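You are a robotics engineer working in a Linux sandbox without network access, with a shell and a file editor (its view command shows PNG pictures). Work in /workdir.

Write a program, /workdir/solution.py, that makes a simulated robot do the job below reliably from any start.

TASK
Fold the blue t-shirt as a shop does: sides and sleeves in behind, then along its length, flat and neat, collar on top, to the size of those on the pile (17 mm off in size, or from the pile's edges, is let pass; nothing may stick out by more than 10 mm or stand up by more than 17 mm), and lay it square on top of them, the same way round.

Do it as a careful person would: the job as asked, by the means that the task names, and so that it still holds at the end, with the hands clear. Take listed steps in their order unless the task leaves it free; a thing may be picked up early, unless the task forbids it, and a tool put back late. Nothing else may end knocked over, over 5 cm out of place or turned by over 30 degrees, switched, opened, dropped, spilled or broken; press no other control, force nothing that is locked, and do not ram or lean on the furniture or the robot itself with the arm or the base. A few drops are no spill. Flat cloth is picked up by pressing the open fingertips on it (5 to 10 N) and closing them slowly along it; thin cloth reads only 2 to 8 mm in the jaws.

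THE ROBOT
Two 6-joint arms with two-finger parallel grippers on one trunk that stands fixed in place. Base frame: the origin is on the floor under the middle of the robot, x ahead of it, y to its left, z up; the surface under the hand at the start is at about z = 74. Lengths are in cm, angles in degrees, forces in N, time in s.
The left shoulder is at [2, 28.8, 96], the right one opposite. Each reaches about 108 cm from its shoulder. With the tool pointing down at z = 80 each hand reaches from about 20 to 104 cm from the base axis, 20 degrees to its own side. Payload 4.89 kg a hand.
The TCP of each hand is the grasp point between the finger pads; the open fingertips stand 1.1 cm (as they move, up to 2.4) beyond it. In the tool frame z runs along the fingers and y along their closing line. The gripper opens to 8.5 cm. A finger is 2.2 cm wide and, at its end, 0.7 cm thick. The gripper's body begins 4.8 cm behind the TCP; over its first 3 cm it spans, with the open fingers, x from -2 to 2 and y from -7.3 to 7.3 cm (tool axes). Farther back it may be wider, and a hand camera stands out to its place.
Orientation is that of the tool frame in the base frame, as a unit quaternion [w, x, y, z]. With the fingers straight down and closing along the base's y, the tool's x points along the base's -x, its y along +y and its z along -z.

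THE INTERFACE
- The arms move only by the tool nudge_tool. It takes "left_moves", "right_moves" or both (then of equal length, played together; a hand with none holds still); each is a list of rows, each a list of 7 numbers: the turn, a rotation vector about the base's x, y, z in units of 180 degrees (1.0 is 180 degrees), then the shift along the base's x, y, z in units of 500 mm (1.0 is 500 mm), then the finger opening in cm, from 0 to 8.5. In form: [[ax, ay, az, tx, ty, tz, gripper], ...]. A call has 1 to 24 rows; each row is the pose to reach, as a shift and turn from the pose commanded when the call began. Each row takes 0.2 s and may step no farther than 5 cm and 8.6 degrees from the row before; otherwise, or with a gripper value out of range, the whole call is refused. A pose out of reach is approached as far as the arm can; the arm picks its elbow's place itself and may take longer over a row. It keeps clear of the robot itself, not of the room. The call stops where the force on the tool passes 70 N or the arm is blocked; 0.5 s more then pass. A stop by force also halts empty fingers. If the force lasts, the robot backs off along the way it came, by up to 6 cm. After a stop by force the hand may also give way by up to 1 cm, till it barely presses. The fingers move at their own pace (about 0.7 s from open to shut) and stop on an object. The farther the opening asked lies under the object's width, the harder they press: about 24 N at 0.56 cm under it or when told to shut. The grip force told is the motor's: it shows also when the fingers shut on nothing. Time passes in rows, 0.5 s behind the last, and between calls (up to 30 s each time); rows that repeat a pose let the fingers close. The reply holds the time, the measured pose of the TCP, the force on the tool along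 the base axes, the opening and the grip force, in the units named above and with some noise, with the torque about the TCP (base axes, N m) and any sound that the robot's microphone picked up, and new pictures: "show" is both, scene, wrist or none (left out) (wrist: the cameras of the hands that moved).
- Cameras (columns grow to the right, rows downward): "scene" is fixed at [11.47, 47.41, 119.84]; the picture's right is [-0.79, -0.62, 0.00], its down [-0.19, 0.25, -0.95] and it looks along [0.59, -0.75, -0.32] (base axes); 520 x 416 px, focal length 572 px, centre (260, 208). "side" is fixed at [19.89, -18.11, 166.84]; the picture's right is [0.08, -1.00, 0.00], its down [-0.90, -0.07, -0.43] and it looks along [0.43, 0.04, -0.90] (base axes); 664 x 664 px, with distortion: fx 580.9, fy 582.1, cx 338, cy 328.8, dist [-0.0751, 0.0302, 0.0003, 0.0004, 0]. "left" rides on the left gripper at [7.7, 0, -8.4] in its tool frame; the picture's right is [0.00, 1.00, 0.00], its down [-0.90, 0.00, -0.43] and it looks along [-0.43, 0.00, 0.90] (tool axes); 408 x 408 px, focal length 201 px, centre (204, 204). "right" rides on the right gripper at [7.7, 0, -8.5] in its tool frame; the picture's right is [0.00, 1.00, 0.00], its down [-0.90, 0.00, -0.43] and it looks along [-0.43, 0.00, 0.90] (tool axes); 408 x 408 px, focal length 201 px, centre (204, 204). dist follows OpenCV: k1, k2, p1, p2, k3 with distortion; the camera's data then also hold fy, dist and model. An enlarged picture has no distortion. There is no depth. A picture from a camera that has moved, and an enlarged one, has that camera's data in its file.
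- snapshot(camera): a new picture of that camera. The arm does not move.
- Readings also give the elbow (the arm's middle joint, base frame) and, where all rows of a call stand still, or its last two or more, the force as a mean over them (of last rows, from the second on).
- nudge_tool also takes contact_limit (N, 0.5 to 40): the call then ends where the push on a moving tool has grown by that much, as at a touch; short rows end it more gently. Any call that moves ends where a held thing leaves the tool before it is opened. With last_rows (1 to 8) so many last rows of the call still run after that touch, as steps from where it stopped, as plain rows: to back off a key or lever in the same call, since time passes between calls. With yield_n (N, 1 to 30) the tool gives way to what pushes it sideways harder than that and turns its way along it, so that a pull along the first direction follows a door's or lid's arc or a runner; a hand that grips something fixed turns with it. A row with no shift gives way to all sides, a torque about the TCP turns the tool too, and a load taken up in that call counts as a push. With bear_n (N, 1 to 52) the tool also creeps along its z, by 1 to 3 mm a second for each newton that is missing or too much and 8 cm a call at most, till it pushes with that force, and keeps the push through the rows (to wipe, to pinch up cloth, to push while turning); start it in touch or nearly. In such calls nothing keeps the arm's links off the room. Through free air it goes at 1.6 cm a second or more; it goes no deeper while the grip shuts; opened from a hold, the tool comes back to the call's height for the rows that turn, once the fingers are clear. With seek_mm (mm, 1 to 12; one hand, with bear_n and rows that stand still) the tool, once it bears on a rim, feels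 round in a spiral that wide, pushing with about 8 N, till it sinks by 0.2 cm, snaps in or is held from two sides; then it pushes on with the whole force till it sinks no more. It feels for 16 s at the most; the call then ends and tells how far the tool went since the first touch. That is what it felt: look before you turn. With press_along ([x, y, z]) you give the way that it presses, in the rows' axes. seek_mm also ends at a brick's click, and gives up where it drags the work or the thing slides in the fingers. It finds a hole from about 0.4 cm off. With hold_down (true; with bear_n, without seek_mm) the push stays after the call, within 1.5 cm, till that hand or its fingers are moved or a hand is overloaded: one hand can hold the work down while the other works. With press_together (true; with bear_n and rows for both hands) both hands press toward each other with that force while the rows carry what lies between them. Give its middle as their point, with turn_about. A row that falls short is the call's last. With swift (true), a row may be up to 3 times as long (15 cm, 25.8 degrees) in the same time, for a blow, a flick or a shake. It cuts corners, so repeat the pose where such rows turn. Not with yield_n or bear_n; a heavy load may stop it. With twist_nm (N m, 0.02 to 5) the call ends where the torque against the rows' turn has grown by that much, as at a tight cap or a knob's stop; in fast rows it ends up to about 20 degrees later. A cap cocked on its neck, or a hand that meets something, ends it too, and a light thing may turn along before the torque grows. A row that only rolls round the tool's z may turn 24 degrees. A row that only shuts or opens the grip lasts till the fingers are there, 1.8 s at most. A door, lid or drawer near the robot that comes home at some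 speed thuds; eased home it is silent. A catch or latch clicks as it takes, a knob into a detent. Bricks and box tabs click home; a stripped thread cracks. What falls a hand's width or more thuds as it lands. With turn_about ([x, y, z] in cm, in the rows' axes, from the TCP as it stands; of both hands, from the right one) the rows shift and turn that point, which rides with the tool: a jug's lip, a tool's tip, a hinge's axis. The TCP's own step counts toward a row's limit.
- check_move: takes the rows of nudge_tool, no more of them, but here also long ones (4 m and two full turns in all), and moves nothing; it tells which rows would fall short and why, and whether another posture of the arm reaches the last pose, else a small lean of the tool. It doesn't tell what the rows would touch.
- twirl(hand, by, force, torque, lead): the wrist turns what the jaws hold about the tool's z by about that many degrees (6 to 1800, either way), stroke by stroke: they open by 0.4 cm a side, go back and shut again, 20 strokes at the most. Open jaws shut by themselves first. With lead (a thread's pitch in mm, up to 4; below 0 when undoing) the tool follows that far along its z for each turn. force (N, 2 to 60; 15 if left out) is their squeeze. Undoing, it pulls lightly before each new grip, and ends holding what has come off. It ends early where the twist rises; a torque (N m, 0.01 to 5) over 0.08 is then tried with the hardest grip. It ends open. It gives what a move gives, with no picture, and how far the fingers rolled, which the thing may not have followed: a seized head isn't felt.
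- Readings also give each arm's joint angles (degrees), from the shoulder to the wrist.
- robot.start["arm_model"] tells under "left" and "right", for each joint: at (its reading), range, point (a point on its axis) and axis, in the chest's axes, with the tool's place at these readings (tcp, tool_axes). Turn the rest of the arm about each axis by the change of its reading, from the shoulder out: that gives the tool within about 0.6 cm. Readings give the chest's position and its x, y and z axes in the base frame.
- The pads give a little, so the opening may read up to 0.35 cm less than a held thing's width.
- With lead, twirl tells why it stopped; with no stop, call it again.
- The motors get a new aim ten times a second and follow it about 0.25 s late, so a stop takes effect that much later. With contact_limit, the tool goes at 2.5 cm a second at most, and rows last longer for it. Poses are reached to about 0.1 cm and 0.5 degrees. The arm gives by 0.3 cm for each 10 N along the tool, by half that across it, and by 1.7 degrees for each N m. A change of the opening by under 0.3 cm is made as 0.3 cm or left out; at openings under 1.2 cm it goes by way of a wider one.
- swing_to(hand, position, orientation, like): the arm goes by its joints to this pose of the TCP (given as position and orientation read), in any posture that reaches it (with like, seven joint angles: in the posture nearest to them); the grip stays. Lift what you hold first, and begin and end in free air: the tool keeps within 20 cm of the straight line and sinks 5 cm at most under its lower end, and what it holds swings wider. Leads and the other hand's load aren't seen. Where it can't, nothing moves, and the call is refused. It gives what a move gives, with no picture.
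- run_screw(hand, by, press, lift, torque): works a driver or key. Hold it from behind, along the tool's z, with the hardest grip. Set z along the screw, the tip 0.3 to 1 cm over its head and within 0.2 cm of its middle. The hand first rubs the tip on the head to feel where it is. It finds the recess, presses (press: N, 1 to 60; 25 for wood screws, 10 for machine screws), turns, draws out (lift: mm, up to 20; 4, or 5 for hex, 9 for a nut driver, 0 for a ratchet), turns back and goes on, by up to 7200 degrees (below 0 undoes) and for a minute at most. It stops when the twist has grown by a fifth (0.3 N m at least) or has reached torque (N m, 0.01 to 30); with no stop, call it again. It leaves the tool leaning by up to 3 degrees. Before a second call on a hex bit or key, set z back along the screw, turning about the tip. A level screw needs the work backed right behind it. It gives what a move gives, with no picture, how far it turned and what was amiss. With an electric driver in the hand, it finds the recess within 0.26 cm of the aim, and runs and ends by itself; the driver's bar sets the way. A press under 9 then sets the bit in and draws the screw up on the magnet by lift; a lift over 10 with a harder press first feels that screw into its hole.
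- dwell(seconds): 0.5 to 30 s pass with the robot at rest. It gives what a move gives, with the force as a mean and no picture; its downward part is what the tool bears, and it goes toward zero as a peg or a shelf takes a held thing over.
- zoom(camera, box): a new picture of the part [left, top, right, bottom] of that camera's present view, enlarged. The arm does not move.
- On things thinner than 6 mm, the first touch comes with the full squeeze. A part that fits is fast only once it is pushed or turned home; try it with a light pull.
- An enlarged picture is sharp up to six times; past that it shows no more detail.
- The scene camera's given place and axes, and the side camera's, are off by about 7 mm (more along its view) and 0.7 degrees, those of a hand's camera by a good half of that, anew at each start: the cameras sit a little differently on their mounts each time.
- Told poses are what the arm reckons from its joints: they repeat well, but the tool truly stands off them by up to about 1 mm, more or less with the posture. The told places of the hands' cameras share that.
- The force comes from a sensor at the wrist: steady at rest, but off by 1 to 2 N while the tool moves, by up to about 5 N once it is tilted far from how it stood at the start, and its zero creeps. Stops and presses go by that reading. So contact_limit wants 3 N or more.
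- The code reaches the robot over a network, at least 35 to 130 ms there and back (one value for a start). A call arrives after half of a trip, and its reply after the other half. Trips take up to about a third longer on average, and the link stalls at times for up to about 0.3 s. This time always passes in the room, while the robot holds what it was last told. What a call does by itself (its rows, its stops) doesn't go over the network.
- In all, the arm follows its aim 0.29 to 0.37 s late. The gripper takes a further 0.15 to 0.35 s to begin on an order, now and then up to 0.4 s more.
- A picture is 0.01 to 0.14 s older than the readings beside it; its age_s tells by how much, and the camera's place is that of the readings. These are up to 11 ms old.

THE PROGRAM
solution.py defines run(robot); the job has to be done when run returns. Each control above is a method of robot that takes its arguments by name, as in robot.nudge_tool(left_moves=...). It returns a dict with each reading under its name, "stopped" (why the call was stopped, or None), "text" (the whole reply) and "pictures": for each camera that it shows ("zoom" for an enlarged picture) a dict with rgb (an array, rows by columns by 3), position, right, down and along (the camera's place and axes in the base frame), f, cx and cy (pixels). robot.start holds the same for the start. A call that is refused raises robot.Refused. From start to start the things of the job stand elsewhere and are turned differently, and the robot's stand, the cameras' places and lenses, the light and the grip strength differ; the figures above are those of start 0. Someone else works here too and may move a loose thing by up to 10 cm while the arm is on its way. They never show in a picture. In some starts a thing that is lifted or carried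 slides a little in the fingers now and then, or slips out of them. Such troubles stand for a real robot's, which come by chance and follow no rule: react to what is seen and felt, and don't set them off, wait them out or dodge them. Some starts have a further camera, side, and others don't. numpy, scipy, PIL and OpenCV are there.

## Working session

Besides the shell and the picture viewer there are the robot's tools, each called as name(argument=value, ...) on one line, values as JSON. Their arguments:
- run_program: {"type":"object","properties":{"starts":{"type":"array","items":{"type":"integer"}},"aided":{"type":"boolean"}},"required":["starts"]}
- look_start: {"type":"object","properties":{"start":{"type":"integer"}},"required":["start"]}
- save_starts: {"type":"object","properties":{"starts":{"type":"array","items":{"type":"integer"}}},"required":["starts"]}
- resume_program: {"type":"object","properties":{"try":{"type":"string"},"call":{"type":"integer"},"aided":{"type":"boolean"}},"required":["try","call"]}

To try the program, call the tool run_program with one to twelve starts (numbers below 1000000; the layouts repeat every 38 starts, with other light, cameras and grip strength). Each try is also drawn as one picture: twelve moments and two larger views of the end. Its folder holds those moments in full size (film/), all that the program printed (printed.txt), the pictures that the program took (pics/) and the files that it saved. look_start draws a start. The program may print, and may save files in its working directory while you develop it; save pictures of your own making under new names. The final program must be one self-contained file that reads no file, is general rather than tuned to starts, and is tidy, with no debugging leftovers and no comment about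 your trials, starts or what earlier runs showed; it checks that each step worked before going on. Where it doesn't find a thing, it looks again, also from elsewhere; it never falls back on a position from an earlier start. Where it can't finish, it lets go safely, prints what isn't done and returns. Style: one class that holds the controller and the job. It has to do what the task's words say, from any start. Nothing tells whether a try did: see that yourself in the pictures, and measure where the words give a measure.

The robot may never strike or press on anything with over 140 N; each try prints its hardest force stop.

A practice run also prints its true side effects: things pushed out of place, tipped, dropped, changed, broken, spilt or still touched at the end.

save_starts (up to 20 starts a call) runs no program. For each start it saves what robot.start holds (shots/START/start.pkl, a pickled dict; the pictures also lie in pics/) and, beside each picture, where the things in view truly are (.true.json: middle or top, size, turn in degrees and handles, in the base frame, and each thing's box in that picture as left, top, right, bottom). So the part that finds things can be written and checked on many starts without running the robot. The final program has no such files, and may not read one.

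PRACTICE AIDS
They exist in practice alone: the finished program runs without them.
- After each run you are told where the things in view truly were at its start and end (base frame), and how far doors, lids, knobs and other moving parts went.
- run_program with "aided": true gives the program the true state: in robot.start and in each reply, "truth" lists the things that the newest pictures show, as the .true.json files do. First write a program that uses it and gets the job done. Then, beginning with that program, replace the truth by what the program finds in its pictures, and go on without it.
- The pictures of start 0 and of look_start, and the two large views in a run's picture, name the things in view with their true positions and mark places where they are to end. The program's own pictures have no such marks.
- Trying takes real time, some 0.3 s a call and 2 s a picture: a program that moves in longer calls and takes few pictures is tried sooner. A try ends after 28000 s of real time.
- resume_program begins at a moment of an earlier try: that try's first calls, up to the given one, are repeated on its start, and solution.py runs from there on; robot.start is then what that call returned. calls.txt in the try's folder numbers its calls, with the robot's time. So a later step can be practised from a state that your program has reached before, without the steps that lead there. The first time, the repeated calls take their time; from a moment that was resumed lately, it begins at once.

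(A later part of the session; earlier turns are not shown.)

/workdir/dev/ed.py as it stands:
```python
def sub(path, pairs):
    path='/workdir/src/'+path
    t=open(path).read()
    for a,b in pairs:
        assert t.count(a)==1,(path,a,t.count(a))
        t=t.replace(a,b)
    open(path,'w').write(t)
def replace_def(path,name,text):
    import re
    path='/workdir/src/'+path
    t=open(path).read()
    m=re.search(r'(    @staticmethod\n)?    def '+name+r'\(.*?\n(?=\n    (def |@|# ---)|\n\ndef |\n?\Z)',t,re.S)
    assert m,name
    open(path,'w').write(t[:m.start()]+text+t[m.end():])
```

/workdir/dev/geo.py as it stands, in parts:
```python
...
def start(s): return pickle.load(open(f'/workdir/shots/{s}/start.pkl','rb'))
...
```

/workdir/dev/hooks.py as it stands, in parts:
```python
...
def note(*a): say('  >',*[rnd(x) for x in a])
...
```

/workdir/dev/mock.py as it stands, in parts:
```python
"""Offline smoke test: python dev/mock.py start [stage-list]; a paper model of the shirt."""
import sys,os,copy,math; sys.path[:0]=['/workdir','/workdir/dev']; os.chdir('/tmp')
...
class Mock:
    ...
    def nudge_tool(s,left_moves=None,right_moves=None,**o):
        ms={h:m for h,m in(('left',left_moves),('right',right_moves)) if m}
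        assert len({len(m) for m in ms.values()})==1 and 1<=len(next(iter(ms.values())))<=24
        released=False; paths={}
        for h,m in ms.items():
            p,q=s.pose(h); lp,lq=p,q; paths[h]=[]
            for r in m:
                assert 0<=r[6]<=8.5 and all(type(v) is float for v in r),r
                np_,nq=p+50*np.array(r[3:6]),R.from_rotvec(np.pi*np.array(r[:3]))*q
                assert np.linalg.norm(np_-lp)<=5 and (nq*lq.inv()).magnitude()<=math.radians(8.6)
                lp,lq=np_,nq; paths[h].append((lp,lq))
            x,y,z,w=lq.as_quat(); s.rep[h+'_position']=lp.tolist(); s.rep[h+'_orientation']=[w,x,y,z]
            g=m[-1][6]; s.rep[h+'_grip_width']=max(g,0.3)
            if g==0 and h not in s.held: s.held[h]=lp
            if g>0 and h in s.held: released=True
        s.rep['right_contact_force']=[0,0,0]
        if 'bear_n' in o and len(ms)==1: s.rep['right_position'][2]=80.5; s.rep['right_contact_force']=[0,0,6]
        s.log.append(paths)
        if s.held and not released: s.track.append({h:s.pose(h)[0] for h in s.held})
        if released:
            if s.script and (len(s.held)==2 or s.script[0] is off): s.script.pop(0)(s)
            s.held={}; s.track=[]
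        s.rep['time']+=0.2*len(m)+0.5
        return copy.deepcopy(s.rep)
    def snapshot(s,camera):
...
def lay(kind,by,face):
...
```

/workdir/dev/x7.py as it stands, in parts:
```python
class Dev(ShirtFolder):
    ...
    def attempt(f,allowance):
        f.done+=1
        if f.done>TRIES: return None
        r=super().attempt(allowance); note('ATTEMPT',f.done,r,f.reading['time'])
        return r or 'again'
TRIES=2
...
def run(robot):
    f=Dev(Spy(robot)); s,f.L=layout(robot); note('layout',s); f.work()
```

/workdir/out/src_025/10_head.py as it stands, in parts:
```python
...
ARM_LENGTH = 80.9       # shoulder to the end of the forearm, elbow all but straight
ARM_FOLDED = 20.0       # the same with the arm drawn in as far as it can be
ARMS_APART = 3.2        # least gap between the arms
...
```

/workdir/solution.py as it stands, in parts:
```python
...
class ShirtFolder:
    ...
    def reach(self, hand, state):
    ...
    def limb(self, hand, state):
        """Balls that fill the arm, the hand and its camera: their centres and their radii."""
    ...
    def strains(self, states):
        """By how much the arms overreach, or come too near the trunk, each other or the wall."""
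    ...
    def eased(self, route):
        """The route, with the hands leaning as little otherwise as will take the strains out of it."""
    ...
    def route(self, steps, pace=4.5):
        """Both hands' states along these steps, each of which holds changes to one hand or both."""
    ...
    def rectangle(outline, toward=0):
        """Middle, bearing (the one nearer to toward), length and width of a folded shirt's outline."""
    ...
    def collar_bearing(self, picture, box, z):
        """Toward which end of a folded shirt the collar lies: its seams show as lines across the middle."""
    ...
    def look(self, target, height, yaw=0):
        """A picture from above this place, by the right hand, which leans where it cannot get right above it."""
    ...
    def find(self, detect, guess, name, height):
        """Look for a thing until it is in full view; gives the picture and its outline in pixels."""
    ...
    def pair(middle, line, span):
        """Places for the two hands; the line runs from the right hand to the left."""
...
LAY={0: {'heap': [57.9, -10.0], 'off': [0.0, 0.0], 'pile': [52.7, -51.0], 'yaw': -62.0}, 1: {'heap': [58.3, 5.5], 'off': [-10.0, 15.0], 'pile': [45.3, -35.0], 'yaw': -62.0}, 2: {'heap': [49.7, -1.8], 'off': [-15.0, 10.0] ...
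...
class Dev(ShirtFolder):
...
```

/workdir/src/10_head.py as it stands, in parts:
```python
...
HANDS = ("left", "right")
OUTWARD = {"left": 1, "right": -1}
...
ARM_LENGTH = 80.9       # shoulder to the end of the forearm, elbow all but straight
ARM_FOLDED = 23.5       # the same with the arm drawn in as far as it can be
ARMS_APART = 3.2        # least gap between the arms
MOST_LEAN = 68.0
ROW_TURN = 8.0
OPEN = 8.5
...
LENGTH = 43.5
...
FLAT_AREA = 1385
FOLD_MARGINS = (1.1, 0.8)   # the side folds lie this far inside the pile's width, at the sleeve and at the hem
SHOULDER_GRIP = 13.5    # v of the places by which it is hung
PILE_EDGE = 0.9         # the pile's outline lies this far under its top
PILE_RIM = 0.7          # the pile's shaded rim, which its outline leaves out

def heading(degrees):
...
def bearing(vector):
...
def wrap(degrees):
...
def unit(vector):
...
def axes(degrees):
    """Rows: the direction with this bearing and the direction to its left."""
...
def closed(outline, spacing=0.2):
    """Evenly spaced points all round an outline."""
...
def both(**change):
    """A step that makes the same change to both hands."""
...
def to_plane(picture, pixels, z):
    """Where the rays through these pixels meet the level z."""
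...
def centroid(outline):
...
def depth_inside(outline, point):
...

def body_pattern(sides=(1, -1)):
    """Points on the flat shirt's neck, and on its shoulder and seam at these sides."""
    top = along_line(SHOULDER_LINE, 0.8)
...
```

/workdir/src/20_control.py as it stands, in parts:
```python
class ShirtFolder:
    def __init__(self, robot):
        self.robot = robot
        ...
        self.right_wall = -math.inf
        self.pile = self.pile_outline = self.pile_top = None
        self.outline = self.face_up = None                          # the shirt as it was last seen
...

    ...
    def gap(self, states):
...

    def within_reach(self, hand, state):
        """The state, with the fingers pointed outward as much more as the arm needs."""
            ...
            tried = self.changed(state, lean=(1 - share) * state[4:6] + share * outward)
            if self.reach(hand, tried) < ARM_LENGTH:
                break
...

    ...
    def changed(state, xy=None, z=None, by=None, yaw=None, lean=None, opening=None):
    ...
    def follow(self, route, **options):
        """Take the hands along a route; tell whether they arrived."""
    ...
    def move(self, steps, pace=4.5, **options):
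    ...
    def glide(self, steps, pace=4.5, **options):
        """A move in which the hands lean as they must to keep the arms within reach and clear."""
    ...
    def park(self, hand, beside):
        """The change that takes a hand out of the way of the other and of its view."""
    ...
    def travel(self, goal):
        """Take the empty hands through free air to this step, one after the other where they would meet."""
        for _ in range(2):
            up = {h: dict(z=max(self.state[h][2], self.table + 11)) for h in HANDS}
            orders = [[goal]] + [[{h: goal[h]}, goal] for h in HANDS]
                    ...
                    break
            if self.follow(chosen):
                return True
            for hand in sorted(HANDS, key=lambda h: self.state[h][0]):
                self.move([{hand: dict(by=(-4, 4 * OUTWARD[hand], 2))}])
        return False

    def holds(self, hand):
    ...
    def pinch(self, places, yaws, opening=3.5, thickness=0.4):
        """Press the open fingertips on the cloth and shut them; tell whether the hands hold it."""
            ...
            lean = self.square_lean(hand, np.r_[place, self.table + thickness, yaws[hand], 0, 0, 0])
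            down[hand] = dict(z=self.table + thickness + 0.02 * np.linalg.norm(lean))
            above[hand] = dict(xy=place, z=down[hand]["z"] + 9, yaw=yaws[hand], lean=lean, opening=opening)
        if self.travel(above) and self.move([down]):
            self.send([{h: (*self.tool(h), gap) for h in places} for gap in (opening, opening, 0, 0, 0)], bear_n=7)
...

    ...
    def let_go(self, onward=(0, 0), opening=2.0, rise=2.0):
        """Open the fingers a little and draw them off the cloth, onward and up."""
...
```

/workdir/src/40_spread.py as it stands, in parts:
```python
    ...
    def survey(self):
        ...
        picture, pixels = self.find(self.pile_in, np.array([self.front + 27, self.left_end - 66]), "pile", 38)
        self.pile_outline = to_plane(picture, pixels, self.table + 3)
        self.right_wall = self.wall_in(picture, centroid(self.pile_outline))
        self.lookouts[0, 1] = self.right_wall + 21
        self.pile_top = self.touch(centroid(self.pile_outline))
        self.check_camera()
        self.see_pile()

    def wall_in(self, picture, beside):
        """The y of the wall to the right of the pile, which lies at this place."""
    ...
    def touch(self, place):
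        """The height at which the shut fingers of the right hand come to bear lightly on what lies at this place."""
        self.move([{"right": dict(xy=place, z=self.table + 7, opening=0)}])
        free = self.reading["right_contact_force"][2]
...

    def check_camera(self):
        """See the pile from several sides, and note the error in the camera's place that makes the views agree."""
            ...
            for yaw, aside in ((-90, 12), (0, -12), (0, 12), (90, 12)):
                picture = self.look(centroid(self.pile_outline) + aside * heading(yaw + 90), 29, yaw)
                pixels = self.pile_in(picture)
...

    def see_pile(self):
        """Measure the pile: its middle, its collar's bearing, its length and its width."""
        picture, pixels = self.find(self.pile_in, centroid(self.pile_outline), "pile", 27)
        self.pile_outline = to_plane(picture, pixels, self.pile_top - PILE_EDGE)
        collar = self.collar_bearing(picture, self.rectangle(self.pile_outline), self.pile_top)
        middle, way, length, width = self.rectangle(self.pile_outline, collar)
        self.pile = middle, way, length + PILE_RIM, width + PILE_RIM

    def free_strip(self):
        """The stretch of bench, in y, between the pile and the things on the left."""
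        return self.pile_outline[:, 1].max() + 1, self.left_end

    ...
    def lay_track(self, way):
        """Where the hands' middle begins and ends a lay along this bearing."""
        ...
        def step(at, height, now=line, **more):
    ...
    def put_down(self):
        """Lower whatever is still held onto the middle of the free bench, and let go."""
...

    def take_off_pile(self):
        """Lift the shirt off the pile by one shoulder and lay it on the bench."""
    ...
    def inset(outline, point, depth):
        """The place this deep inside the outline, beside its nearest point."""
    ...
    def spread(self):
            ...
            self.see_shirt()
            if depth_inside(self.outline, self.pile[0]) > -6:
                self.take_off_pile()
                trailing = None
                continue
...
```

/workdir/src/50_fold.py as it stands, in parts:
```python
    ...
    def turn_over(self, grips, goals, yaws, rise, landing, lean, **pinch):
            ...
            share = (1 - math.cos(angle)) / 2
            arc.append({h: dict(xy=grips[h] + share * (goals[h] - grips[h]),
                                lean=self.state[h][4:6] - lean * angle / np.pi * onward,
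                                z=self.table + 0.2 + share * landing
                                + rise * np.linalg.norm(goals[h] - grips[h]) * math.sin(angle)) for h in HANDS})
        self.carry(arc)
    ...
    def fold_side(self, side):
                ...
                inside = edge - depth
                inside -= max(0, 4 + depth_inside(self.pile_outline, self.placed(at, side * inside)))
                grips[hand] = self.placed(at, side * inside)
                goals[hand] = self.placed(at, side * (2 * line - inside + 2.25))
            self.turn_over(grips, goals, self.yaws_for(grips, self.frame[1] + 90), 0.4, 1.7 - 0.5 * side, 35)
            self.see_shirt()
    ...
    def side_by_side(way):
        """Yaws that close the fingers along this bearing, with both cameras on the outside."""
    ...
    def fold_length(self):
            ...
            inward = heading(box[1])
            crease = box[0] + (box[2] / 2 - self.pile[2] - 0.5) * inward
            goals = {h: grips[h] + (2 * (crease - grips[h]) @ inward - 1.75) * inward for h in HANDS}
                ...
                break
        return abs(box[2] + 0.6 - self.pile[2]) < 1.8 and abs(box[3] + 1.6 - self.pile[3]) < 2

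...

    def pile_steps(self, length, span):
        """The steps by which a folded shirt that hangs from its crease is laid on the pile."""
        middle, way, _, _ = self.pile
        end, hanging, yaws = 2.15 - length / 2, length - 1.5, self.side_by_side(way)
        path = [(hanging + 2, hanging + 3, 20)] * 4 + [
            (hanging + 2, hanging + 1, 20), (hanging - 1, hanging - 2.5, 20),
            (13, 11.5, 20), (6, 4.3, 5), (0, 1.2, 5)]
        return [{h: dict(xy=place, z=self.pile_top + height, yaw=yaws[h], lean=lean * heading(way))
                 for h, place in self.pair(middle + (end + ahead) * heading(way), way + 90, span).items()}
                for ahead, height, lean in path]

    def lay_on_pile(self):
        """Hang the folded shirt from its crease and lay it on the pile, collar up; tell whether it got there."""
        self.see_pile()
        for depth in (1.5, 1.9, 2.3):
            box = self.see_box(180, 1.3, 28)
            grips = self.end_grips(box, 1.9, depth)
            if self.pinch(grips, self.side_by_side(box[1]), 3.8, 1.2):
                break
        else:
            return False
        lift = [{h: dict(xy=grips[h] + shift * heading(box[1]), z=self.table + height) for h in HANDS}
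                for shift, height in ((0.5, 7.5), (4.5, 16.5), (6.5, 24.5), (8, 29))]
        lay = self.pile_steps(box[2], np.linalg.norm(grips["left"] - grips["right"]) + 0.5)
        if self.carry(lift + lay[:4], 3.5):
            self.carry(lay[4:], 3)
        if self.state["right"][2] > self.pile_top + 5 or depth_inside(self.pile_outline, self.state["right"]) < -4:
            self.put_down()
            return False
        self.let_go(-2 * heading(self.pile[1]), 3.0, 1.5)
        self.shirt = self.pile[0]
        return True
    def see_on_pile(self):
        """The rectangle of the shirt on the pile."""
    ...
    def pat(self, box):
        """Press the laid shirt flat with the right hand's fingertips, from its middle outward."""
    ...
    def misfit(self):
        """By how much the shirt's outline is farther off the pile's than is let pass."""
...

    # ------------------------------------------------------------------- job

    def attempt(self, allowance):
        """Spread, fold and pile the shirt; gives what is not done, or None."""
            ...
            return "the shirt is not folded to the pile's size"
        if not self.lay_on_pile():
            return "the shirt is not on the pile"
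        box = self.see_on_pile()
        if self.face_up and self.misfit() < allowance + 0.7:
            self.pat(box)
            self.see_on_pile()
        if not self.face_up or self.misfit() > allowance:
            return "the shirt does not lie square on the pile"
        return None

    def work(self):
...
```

```bash
cd /workdir && python - <<'E'
import sys; sys.path.insert(0,'dev')
from ed import *
sub('10_head.py',[("ARM_FOLDED = 23.5 ","ARM_FOLDED = 20.0 ")])
replace_def('50_fold.py','pile_steps','''    def pile_steps(self, length, span):
        """The steps by which a folded shirt that hangs from its crease is laid on the pile.

        Close to the robot the fingers point back, so that the wrists stay out where there is room for both.
        """
        middle, way, _, _ = self.pile
        end, hanging, yaws = 2.15 - length / 2, length - 1.5, self.side_by_side(way)
        path = [(hanging + 2, hanging + 3, 20)] * 4 + [
            (hanging + 2, hanging + 1, 20), (hanging - 1, hanging - 2.5, 20), (13, 11.5, 20), (6, 4.3, 5), (0, 1.2, 5)]
        steps = []
        for ahead, height, lean in path:
            places = self.pair(middle + (end + ahead) * heading(way), way + 90, span)
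            lean = min(lean, 2 * (places["right"][0] - self.shoulder["right"][0] - ROOM))
            steps.append({h: dict(xy=places[h], z=self.pile_top + height, yaw=yaws[h], lean=lean * heading(way))
                          for h in HANDS})
        return steps
''')
sub('10_head.py',[("MOST_LEAN = 68.0\n","ROOM = 42.0             # from this far ahead of the shoulders on, both wrists have room beside each other\nMOST_LEAN = 68.0\n")])
E
./mk.sh x7; cat > dev/t24.py <<'E'
import sys,os,time; sys.path[:0]=['/workdir','/workdir/dev']; os.chdir('/tmp')
import numpy as np, solution as S
from solution import *
from geo import start
class Rb: start=start(0)
names=['upper','elbow','fore','w1','w2','hand','knuckle','cam']
S.ROOM=float(sys.argv[1])
for n in (list(map(int,sys.argv[2:])) or LAY):
    L=LAY[n]; f=S.Dev(Rb); ox,oy=L['off']; f.right_wall=oy-75; f.pile_top=78.2; f.pile=(np.array(L['pile']),L['yaw']+90,22.7,18.7)
    f.state={h:np.r_[45,5+7.3*S.OUTWARD[h],104,-90*S.OUTWARD[h],0,0,0] for h in S.HANDS}
    w=heading(f.pile[1])
    r=f.eased(f.route(f.pile_steps(21.7,14.3)+[both(opening=3),both(by=(0,0,4)),both(by=(*6*w,5))],3))
    best=(99,)
    for s in r[-16:]:
        (a,ra),(c,rc)=[f.limb(h,s[h]) for h in HANDS]; M=distance.cdist(a,c)-ra[:,None]-rc; n_=len(ra)//20
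        G=M.reshape(20,n_,20,n_).min(axis=(0,2)); G[5:,5:]=99; k=G.argmin()
        best=min(best,(round(float(G.min()),1),names[k//n_],names[k%n_]))
    e=r[-6]
    print(n,L['pile'],L['yaw']+90,'strain',max(f.strains(s).max() for s in r).round(1),best,'reach',round(min(f.reach('right',s['right']) for s in r)),e['left'][4:6].round(),e['right'][4:6].round())
E
python dev/t24.py 42 | tr -d "',"
```

```text
0 [52.7 -51.0] 28.0 strain 0.0 (3.2 hand w2) reach 36 [  5. -12.] [0. 2.]
1 [45.3 -35.0] 28.0 strain 0.0 (3.2 hand w2) reach 30 [-13.  -8.] [-12.  -5.]
2 [54.2 -45.6] 2.0 strain 0.0 (3.2 hand w2) reach 32 [-5. -2.] [-4. -5.]
3 [60.1 -28.1] 15.0 strain 0.0 (4.8 w2 w2) reach 35 [5. 1.] [5. 1.]
4 [68.4 -33.5] 23.0 strain 0.0 (3.2 w2 w2) reach 44 [5. 2.] [5. 2.]
5 [56.5 -28.9] 33.0 strain 0.0 (3.2 hand w2) reach 34 [4. 0.] [5. 5.]
6 [39.2 -47.7] -4.0 strain 0.0 (5.6 hand w2) reach 33 [-34.  -1.] [-36.   3.]
7 [59.3 -25.7] -3.0 strain 0.0 (6.3 w2 w2) reach 33 [ 4. -0.] [ 4. -0.]
8 [44.8 -30.7] -26.0 strain 0.0 (6.3 w2 w2) reach 30 [-25.  12.] [-25.  12.]
9 [74.0 -38.9] 17.0 strain 0.0 (5.5 hand w2) reach 49 [10. -5.] [5. 1.]
10 [68.7 -34.6] 13.0 strain 0.0 (4.6 w2 w2) reach 43 [5. 1.] [5. 1.]
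11 [48.8 -45.7] 15.0 strain 0.0 (3.2 hand w2) reach 33 [-12.  -5.] [-10.  -1.]
12 [52.2 -37.1] 34.0 strain 0.0 (3.2 hand w2) reach 32 [-1. -5.] [3. 5.]
13 [67.6 -42.6] 31.0 strain 0.0 (3.2 hand w2) reach 42 [  1. -14.] [ 11. -11.]
14 [51.8 -51.2] -21.0 strain 0.1 (8.2 hand w2) reach 34 [-7. -7.] [-13.   5.]
15 [37.2 -33.1] 21.0 strain 0.0 (4.1 w2 w2) reach 30 [-31. -12.] [-31. -12.]
16 [53.5 -40.9] -28.0 strain 0.0 (6.4 w2 w2) reach 31 [-10.   5.] [-10.   5.]
17 [45.5 -46.1] -14.0 strain 0.0 (3.7 hand w2) reach 31 [-22.   2.] [-23.   0.]
18 [69.1 -28.7] -29.0 strain 0.0 (6.4 w2 w2) reach 41 [ 5. -3.] [ 4. -2.]
19 [44.9 -25.0] 9.0 strain 0.0 (5.9 w2 w2) reach 33 [-21.  -3.] [-21.  -3.]
20 [47.4 -38.4] -11.0 strain 0.0 (6.1 w2 w2) reach 32 [-20.   4.] [-21.   4.]
21 [58.1 -71.7] -24.0 strain 21.1 (15.4 hand upper) reach 43 [ 23. -56.] [-1.  1.]
22 [50.8 -35.8] -25.0 strain 0.0 (5.2 w2 hand) reach 31 [-14.   7.] [-15.   7.]
23 [78.0 -35.7] -22.0 strain 5.5 (7.0 hand w2) reach 49 [ 7. -4.] [ 5. -2.]
24 [61.6 -30.9] -29.0 strain 0.0 (6.4 w2 w2) reach 33 [ 5. -3.] [ 4. -2.]
25 [47.2 -33.3] 21.0 strain 0.0 (3.3 w2 w2) reach 31 [-12.  -5.] [-12.  -5.]
26 [68.4 -38.9] -1.0 strain 0.0 (5.7 w2 w2) reach 41 [ 5. -0.] [ 5. -0.]
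27 [67.7 -53.5] 32.0 strain 0.0 (9.0 hand w2) reach 48 [ 20. -35.] [ 6. -6.]
28 [77.0 -39.2] -21.0 strain 6.9 (8.2 hand w2) reach 48 [10. -7.] [ 5. -2.]
29 [45.6 -44.4] 15.0 strain 0.0 (3.2 w2 w2) reach 32 [-18.  -6.] [-17.  -4.]
30 [55.1 -45.8] -31.0 strain 0.0 (7.1 hand w2) reach 32 [-5.  1.] [-7.  4.]
31 [64.8 -38.3] 7.0 strain 0.0 (4.7 w2 w2) reach 38 [5. 0.] [5. 1.]
32 [46.4 -48.9] 1.0 strain 0.0 (4.5 hand w2) reach 34 [-18.  -4.] [-20.  -0.]
33 [52.5 -30.7] 18.0 strain 0.0 (3.9 w2 w2) reach 31 [-3. -1.] [-3. -1.]
34 [62.0 -27.6] 15.0 strain 0.0 (4.9 w2 w2) reach 37 [5. 1.] [5. 1.]
35 [56.3 -36.0] 16.0 strain 0.0 (3.2 w2 w2) reach 32 [4. 1.] [4. 1.]
36 [52.8 -42.7] 22.0 strain 0.0 (3.2 hand w2) reach 30 [-4. -6.] [ 3. -3.]
37 [69.5 -39.7] 16.0 strain 0.0 (3.2 hand w2) reach 42 [  1. -12.] [  9. -16.]
```

```bash
cd /workdir && python - <<'E'
import sys; sys.path.insert(0,'dev')
from ed import *
sub('10_head.py',[("ROOM = 42.0 ","ROOM = 39.0 "),("FOLD_MARGINS = (1.1, 0.8) ","FOLD_MARGINS = (1.1, 1.15) "),
("PILE_RIM = 0.7          #","PILE_RIM = (1.0, 0.7)   #"),
("def body_pattern(",'''def box_outline(box):
    """The outline of a box, which is given as its middle, its bearing, its length and its width."""
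    middle, way, *size = box
    return closed(middle + np.array([(1, 1), (-1, 1), (-1, -1), (1, -1)]) * size / 2 @ axes(way), 1)


def body_pattern('''),
])
sub('20_control.py',[
("self.pile = self.pile_outline = self.pile_top = None","self.pile = self.pile_top = self.pile_home = None           # its box, its top's level, where it belongs"),
("""            if self.follow(chosen):
                return True
            for hand in sorted(HANDS, key=lambda h: self.state[h][0]):
                self.move([{hand: dict(by=(-4, 4 * OUTWARD[hand], 2))}])
        return False
""","""            if self.follow(self.eased(chosen)):
                return True
            for hand in HANDS:
                self.make_room(hand)
        return False

    def make_room(self, hand):
        \"\"\"Move a hand a little, the way that frees the arms best.\"\"\"
        def freedom(by):
            states = self.state | {hand: self.changed(self.state[hand], by=by)}
            return min(self.gap(states), 12) - 2 * self.strains(states).sum() + 0.2 * by[2]

        ways = [5 * unit(way) for way in itertools.product((-1, 0, 1), (-1, 0, 1), (0, 1)) if any(way)]
        self.move([{hand: dict(by=max(ways, key=freedom))}])
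"""),
("        for _ in range(2):\n            up =","        for _ in range(3):\n            up ="),
("down[hand] = dict(z=self.table + thickness + 0.02 * np.linalg.norm(lean))","down[hand] = dict(z=self.table + thickness + 0.02 * np.linalg.norm(lean), lean=lean)"),
("if self.travel(above) and self.move([down]):","if self.travel(above) and self.glide([down]):"),
])
sub('40_spread.py',[
("""        self.pile_outline = to_plane(picture, pixels, self.table + 3)
        self.right_wall = self.wall_in(picture, centroid(self.pile_outline))
""","""        self.pile = self.rectangle(to_plane(picture, pixels, self.table + 3))
        self.right_wall = self.wall_in(picture, self.pile[0])
"""),
("self.touch(centroid(self.pile_outline))","self.touch(self.pile[0])"),
("""        self.check_camera()
        self.see_pile()
""","""        self.check_camera()
        self.see_pile()
        self.pile_home = self.pile[0]
"""),
('self.move([{"right": dict(xy=place, z=self.table + 7, opening=0)}])','self.glide([{"right": dict(xy=place, z=self.table + 7, lean=0, opening=0)}])'),
("self.look(centroid(self.pile_outline) + aside","self.look(self.pile[0] + aside"),
("return self.pile_outline[:, 1].max() + 1, self.left_end","return box_outline(self.pile)[:, 1].max(), self.left_end"),
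("""            if depth_inside(self.outline, self.pile[0]) > -6:
                self.take_off_pile()
""","""            if max(depth_inside(box_outline(self.pile), point) for point in self.outline[::20]) > 2.5 \\
                    or depth_inside(self.outline, self.pile[0]) > 0:
                self.take_off_pile(passes)
"""),
])
replace_def('40_spread.py','see_pile','''    def see_pile(self):
        """Measure the pile's box; its bearing is that of the collar."""
        picture, pixels = self.find(self.pile_in, self.pile[0], "pile", 27)
        outline = to_plane(picture, pixels, self.pile_top - PILE_EDGE)
        collar = self.collar_bearing(picture, self.rectangle(outline), self.pile_top)
        middle, way, *size = self.rectangle(outline, collar)
        self.pile = middle, way, *np.add(size, PILE_RIM)
''')
replace_def('40_spread.py','take_off_pile','''    def take_off_pile(self, tries):
        """Lift the shirt off the pile with the right hand and lay it on the bench."""
        middle, way, _, _ = self.pile
        spots = [middle + np.array([u, v]) @ axes(way) for u in (8, 4, 0, -4, -8) for v in (6, 0, -6)]
        spots = [spot for spot in spots if depth_inside(self.outline, spot) > 2]
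        grip, level = self.inset(self.outline, self.outline[np.argmax(self.outline[:, 1])], 2.5), self.table
        if spots:
            grip, level = spots[tries % len(spots)], self.pile_top
        if self.pinch({"right": grip}, {"right": way}, thickness=level - self.table + 0.8):
            self.glide([{"right": dict(by=(0, 0, 8))}, {"right": dict(xy=self.shirt, z=self.pile_top + LENGTH)}])
            self.put_down()
''')
sub('50_fold.py',[
("depth_inside(self.pile_outline, self.placed","depth_inside(box_outline(self.pile), self.placed"),
("""            arc.append({h: dict(xy=grips[h] + share * (goals[h] - grips[h]),
                                lean=self.state[h][4:6] - lean * angle / np.pi * onward,
                                z=self.table + 0.2 + share * landing
""","""            arc.append({h: dict(xy=grips[h] + share * (goals[h] - grips[h]),
                                lean=self.state[h][4:6] - lean * angle / np.pi * onward,
                                z=self.table + 0.2 + share * landing + 0.02 * np.linalg.norm(self.state[h][4:6])
"""),
("0.4, 1.7 - 0.5 * side, 35)","0.4, 1.9 - 0.3 * side, 35)"),
("self.pile[2] - 0.5) * inward","self.pile[2] - 0.3) * inward"),
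("abs(box[2] + 0.6 - self.pile[2]) < 1.8","abs(box[2] + 1 - self.pile[2]) < 1.8"),
("""            lean = min(lean, 2 * (places["right"][0] - self.shoulder["right"][0] - ROOM))
            steps.append({h: dict(xy=places[h], z=self.pile_top + height, yaw=yaws[h], lean=lean * heading(way))
                          for h in HANDS})
""","""            lean = np.clip(2 * (places["right"][0] - self.shoulder["right"][0] - ROOM), -28, lean)
            z = self.pile_top + height + 0.03 * max(0, -lean)
            steps.append({h: dict(xy=places[h], z=z, yaw=yaws[h], lean=lean * heading(way)) for h in HANDS})
"""),
("    def pile_steps(self, length, span):","    def pile_steps(self, pile, length, span):"),
("""        middle, way, _, _ = self.pile
        end, hanging""","""        middle, way, _, _ = pile
        end, hanging"""),
("""        self.see_pile()
        for depth in (1.5""","""        for depth in (1.5"""),
("self.pile_steps(box[2],","self.pile_steps(self.pile, box[2],"),
("depth_inside(self.pile_outline, self.state","depth_inside(box_outline(self.pile), self.state"),
("""        self.let_go(-2 * heading(self.pile[1]), 3.0, 1.5)
""","""        self.move([both(opening=3)])
        self.glide([both(by=(0, 0, 5)), both(by=(*6 * heading(self.pile[1]), 6))], 3)
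"""),
("    def lay_on_pile(self):",'''    def place_in_reach(self):
        """The nearest place for the pile, clear of the shirt, at which the left hand too reaches all of the lay."""
        middle, way, length, width = self.pile
        shifts = sorted(itertools.product(range(0, -25, -1), range(0, 31)), key=np.linalg.norm)
        for shift in shifts:
            pile = middle + shift @ axes(way), way, length, width
            states = [self.changed(self.state["left"], **step["left"]) for step in self.pile_steps(pile, length, 14)[3::5]]
            spare = 2 * any(shift)
            if any(self.reach("left", self.within_reach("left", state, spare)) > ARM_LENGTH - spare for state in states):
                continue
            if not any(shift) or (pile[0][0] > self.front + 11
                                  and distance.cdist(box_outline(pile), self.outline).min() > 2):
                return pile[0]
        raise RuntimeError("the pile cannot be brought within reach of both hands")

    def slide_pile(self, goal, loaded):
        """Push the pile to this place, along its own axes, with the open fingers; tell whether it got there.

        If the shirt lies on it, the fingers slant in under the shirt's edge.
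        """
        for _ in range(5):
            middle, way, *size = self.pile
            off = (goal - middle) @ axes(way).T
            if np.abs(off).max() < 1.5:
                return True
            axis = int(off[1] > 1.5 or abs(off[0]) < 1.5)
            onward = np.sign(off[axis]) * axes(way)[axis]
            touch = middle - (size[axis] / 2 + 0.5) * onward
            yaw = wrap(bearing(onward) + 180 * (abs(bearing(onward)) > 135))
            above = dict(xy=touch - 4 * onward, z=self.table + 11, yaw=yaw, lean=35 * loaded * onward, opening=OPEN)
            if self.travel({"right": above, "left": self.park("left", goal)}):
                push = [dict(z=self.table - 0.6 + 0.8 * loaded), dict(xy=touch + abs(off[axis]) * onward)]
                self.glide([{"right": step | dict(lean=above["lean"])} for step in push], 1.5)
                self.pile = middle + (self.state["right"][:2] - touch) @ onward * onward, way, *size
                self.glide([{"right": dict(by=(*-3 * onward, 0.5))}, {"right": dict(z=self.table + 11)}], 3)
            if loaded:
                self.shirt = self.pile[0]
                self.pile = *self.see_on_pile()[:2], *size
            else:
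                self.see_pile()
        return False

    def lay_on_pile(self):'''),
("""        if not self.lay_on_pile():
            return "the shirt is not on the pile"
        box = self.see_on_pile()
        if self.face_up and self.misfit() < allowance + 0.7:
            self.pat(box)
            self.see_on_pile()
        if not self.face_up or self.misfit() > allowance:
            return "the shirt does not lie square on the pile"
        return None
""","""        self.see_pile()
        home, place = self.pile[0], self.place_in_reach()
        self.slide_pile(place, loaded=False)
        laid = self.lay_on_pile()
        square = laid and self.settle(allowance)
        if not self.slide_pile(self.pile_home if np.any(place != home) else home, loaded=laid):
            raise RuntimeError("the pile is not back in its place")
        return None if square else "the shirt does not lie square on the pile"
"""),
("""    # ------------------------------------------------------------------- job
""","""    def settle(self, allowance):
        \"\"\"Pat the laid shirt flat; tell whether it lies front up and square on the pile.\"\"\"
        box = self.see_on_pile()
        if self.face_up and self.misfit() < allowance + 0.7:
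            self.pat(box)
            self.see_on_pile()
        return self.face_up and self.misfit() < allowance

    # ------------------------------------------------------------------- job
"""),
])
sub('20_control.py',[("def within_reach(self, hand, state):","def within_reach(self, hand, state, spare=0):"),
("if self.reach(hand, tried) < ARM_LENGTH:","if self.reach(hand, tried) < ARM_LENGTH - spare:")])
E
sed -n '/^def box_outline/,/^$/p' src/10_head.py; cat > dev/t25.py <<'E'
import sys,os,time; sys.path[:0]=['/workdir','/workdir/dev']; os.chdir('/tmp')
import numpy as np, solution as S
from solution import *
from geo import start
class Rb: start=start(0)
for n,L in LAY.items():
    f=S.Dev(Rb); ox,oy=L['off']; f.front,f.back,f.left_end=33+ox,95+ox,24+oy; f.right_wall=oy-75; f.pile_top=78.2; f.pile=(np.array(L['pile']),L['yaw']+90,22.9,18.9)
    b,e=f.lay_track(0); f.outline=box_outline((e-(28.5,0),0,22,17.5)); t=time.time()
    try: p=f.place_in_reach()
    except RuntimeError as x: print(n,x); continue
    if np.any(p!=f.pile[0]): print(n,L['pile'],p.round(1),((p-f.pile[0])@axes(f.pile[1]).T).round(),round(time.time()-t,1),e)
E
./mk.sh x7; python dev/t25.py
```

```text
def box_outline(box):
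    """The outline of a box, which is given as its middle, its bearing, its length and its width."""
    middle, way, *size = box
    return closed(middle + np.array([(1, 1), (-1, 1), (-1, -1), (1, -1)]) * size / 2 @ axes(way), 1)

14 [51.8, -51.2] [ 50.6 -48.6] [-2.  2.] 0.0 [79.5  0. ]
21 the pile cannot be brought within reach of both hands
23 [78.0, -35.7] [ 71.7 -29.9] [-8.  3.] 0.2 [86.          5.34756524]
28 [77.0, -39.2] [ 70.  -32.2] [-9.  4.] 0.3 [86.          1.72223502]
30 [55.1, -45.8] [ 53.9 -43.9] [-2.  1.] 0.0 [69.5  0. ]
```

```bash
cd /workdir && cat > dev/t26.py <<'E'
import sys,os,time; sys.path[:0]=['/workdir','/workdir/dev']; os.chdir('/tmp')
import numpy as np, solution as S
from solution import *
from geo import start
class Rb: start=start(0)
L=LAY[21]
f=S.Dev(Rb); ox,oy=L['off']; f.front,f.back,f.left_end=33+ox,95+ox,24+oy; f.right_wall=oy-75; f.pile_top=78.2; f.pile=(np.array(L['pile']),L['yaw']+90,22.9,18.9)
b,e=f.lay_track(0); f.outline=box_outline((e-(28.5,0),0,22,17.5)); print(b,e)
def need(f,pile):
    st=[f.changed(f.state['left'],**s['left']) for s in f.pile_steps(pile,22,14)[3::5]]
    best=[]
    for s in st:
        best.append(min(f.reach('left',f.changed(s,lean=a*heading(w))) for a in (50,60,68,76,84) for w in range(-80,-20,5)))
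    return max(f.reach('left',f.within_reach('left',s,20)) for s in st),max(best)
for x in (49,53,57):
  for y in (-56,-52,-48,-44):
    p=(np.array([x,y],float),-24,22.9,18.9); print(x,y,np.round(need(f,p),1),distance.cdist(box_outline(p),f.outline).min().round(1),end=' | ')
  print()
for n in (14,30,27,23,28,9):
    L=LAY[n]; print(n,np.round(need(f,(np.array(L['pile']),L['yaw']+90,22.9,18.9)),1))
E
python dev/t26.py
```

```text
[ 30. -25.] [ 84.5 -25. ]
49 -56 [84. 84.] 9.3 | 49 -52 [80.6 80.6] 5.6 | 49 -48 [77.2 77.2] 1.9 | 49 -44 [73.8 73.8] 0.2 | 
53 -56 [86.2 86.2] 9.0 | 53 -52 [82.8 82.8] 5.0 | 53 -48 [79.5 79.4] 1.0 | 53 -44 [76.2 76.1] 0.2 | 
57 -56 [88.4 88.4] 9.0 | 57 -52 [85.1 85.1] 5.0 | 57 -48 [81.8 81.8] 1.1 | 57 -44 [78.6 78.6] 0.2 | 
14 [80.7 80.7]
30 [80.4 80.4]
27 [78.9 78.6]
23 [86.7 86.7]
28 [88.1 88.1]
9 [76.4 76.3]
```

```bash
cd /workdir && python - <<'E'
import sys; sys.path.insert(0,'dev')
from ed import *
replace_def('50_fold.py','place_in_reach','''    def place_in_reach(self):
        """The nearest place for the pile, clear of the shirt, at which the left hand too reaches all of the lay."""
        middle, way, length, width = self.pile
        for shift in sorted(itertools.product(range(0, -25, -1), range(31)), key=np.linalg.norm):
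            pile = middle + shift @ axes(way), way, length, width
            states = [self.changed(self.state["left"], **step["left"]) for step in self.pile_steps(pile, length - 1, 14)]
            excess = max(self.reach("left", self.changed(state, lean=self.outstretched("left", state)))
                         for state in states[3::5]) - ARM_LENGTH
            if not any(shift) and excess < 0.7:
                return middle
            if excess < -1 and pile[0][0] > self.front + 10 and distance.cdist(box_outline(pile), self.outline).min() > 2:
                return pile[0]
        raise RuntimeError("the pile cannot be brought within reach of both hands")
''')
replace_def('20_control.py','within_reach','''    def outstretched(self, hand, state):
        """The lean with which the hand reaches farthest."""
        return MOST_LEAN * unit((state[:3] - self.shoulder[hand])[:2])

    def within_reach(self, hand, state):
        """The state, with the fingers pointed outward as much more as the arm needs."""
        for share in np.linspace(0, 1, 69):
            tried = self.changed(state, lean=(1 - share) * state[4:6] + share * self.outstretched(hand, state))
            if self.reach(hand, tried) < ARM_LENGTH:
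                break
        return tried
''')
sub('50_fold.py',[("""        home, place = self.pile[0], self.place_in_reach()
        self.slide_pile(place, loaded=False)
        laid = self.lay_on_pile()
        square = laid and self.settle(allowance)
        if not self.slide_pile(self.pile_home if np.any(place != home) else home, loaded=laid):
""","""        home = self.pile[0]
        laid = self.slide_pile(self.place_in_reach(), loaded=False) and self.lay_on_pile()
        square = laid and self.settle(allowance)
        if not self.slide_pile(home, loaded=laid):
""")])
sub('40_spread.py',[("        self.pile_home = self.pile[0]\n","")])
sub('20_control.py',[("self.pile = self.pile_top = self.pile_home = None           # its box, its top's level, where it belongs","self.pile = self.pile_top = None                            # its box and the level of its top")])
t=open('dev/x7.py').read()
t=t.replace("    def attempt(","""    def slide_pile(f,goal,loaded):
        r=super().slide_pile(goal,loaded)
        if f.robot.last.get('pictures') and np.linalg.norm(goal-f.L['pile'])>2 or loaded: note('slide',r,goal,*f.pile[:2])
        return r
    def attempt(""")
t=t.replace("if f.done>TRIES: return None","if f.done>2: return 'given up'").replace("return r or 'again'","return r or ('again' if f.done==1 and f.n in AGAIN else None)").replace("TRIES=2","AGAIN=(2,17,18)").replace("note('layout',s);","f.n=s; note('layout',s);")
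open('dev/x7.py','w').write(t)
t=open('dev/mock.py').read()
t=t.replace("        s.log.append(paths)\n","""        s.log.append(paths)
        for p,q in paths.get('right',[]):
            tip=p+q.apply([0,0,1.1]); A=S.axes(s.L['yaw']+90); d=(tip[:2]-s.L['pile'])@A.T; pen=np.array([12,10])-abs(d)
            if tip[2]<75.5 and pen.min()>0:
                k=pen.argmin(); mv=-np.sign(d[k])*pen[k]*A[k]; s.L=dict(s.L,pile=s.L['pile']+mv)
                if s.level>77: s.poly=s.poly+mv
""")
open('dev/mock.py','w').write(t)
E
./mk.sh x7; python dev/t25.py; python dev/mock.py 21 23 28 2 15; grep -e ATT -e slide -e Error -e Trace /tmp/log.txt | head -30 | cut -c1-170
```

```text
21 [58.1, -71.7] [ 50.  -50.6] [-16.  16.] 0.1 [ 84.5 -25. ]
23 [78.0, -35.7] [ 71.9 -32.2] [-7.  1.] 0.0 [86.          5.34756524]
28 [77.0, -39.2] [ 70.2 -34.5] [-8.  2.] 0.0 [86.          1.72223502]
The shirt lies folded on the pile.
21 time 221 left 7
The shirt lies folded on the pile.
23 time 194 left 7
The shirt lies folded on the pile.
28 time 229 left 7
The shirt lies folded on the pile.
2 time 340 left 0
The shirt lies folded on the pile.
15 time 171 left 7
  > slide True [49.48, -50.62] [48.95, -50.44] -24.0
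  > slide True [57.59, -71.74] [56.64, -71.0] -24.5
  > ATTEMPT 1.0 None 220.8
  > slide True [71.88, -32.31] [71.43, -33.22] -22.0
  > slide True [78.0, -35.86] [77.38, -35.62] -22.0
  > ATTEMPT 1.0 None 194.4
  > slide True [70.62, -33.6] [70.66, -33.45] -21.0
  > slide True [77.02, -39.27] [76.49, -38.52] -21.0
  > ATTEMPT 1.0 None 229.1
  > slide True [54.17, -45.96] [54.17, -45.96] 2.0
  > ATTEMPT 1.0 None 176.1
  > slide True [54.24, -45.95] [54.24, -45.95] 2.0
  > ATTEMPT 2.0 None 340.3
  > slide True [37.24, -33.09] [37.24, -33.09] 21.0
  > ATTEMPT 1.0 None 171.2
```

```bash
cd /workdir && for d in runs/026_*; do echo $(stat -c %y $d/pics/* | sort | sed -n '1p;$p' | cut -c12-19) $(stat -c %y $d/film.png | cut -c12-19) $d; done | head -12
```

```text
00:00:00 00:00:00 00:00:00 runs/026_start152
00:00:00 00:00:00 00:00:00 runs/026_start154
00:00:00 00:00:00 00:00:00 runs/026_start155
00:00:00 00:00:00 00:00:00 runs/026_start161
00:00:00 00:00:00 00:00:00 runs/026_start167
00:00:00 00:00:00 00:00:00 runs/026_start169
00:00:00 00:00:00 00:00:00 runs/026_start170
00:00:00 00:00:00 00:00:00 runs/026_start171
00:00:00 00:00:00 00:00:00 runs/026_start179
00:00:00 00:00:00 00:00:00 runs/026_start182
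00:00:00 00:00:00 00:00:00 runs/026_start184
00:00:00 00:00:00 00:00:00 runs/026_start189
```

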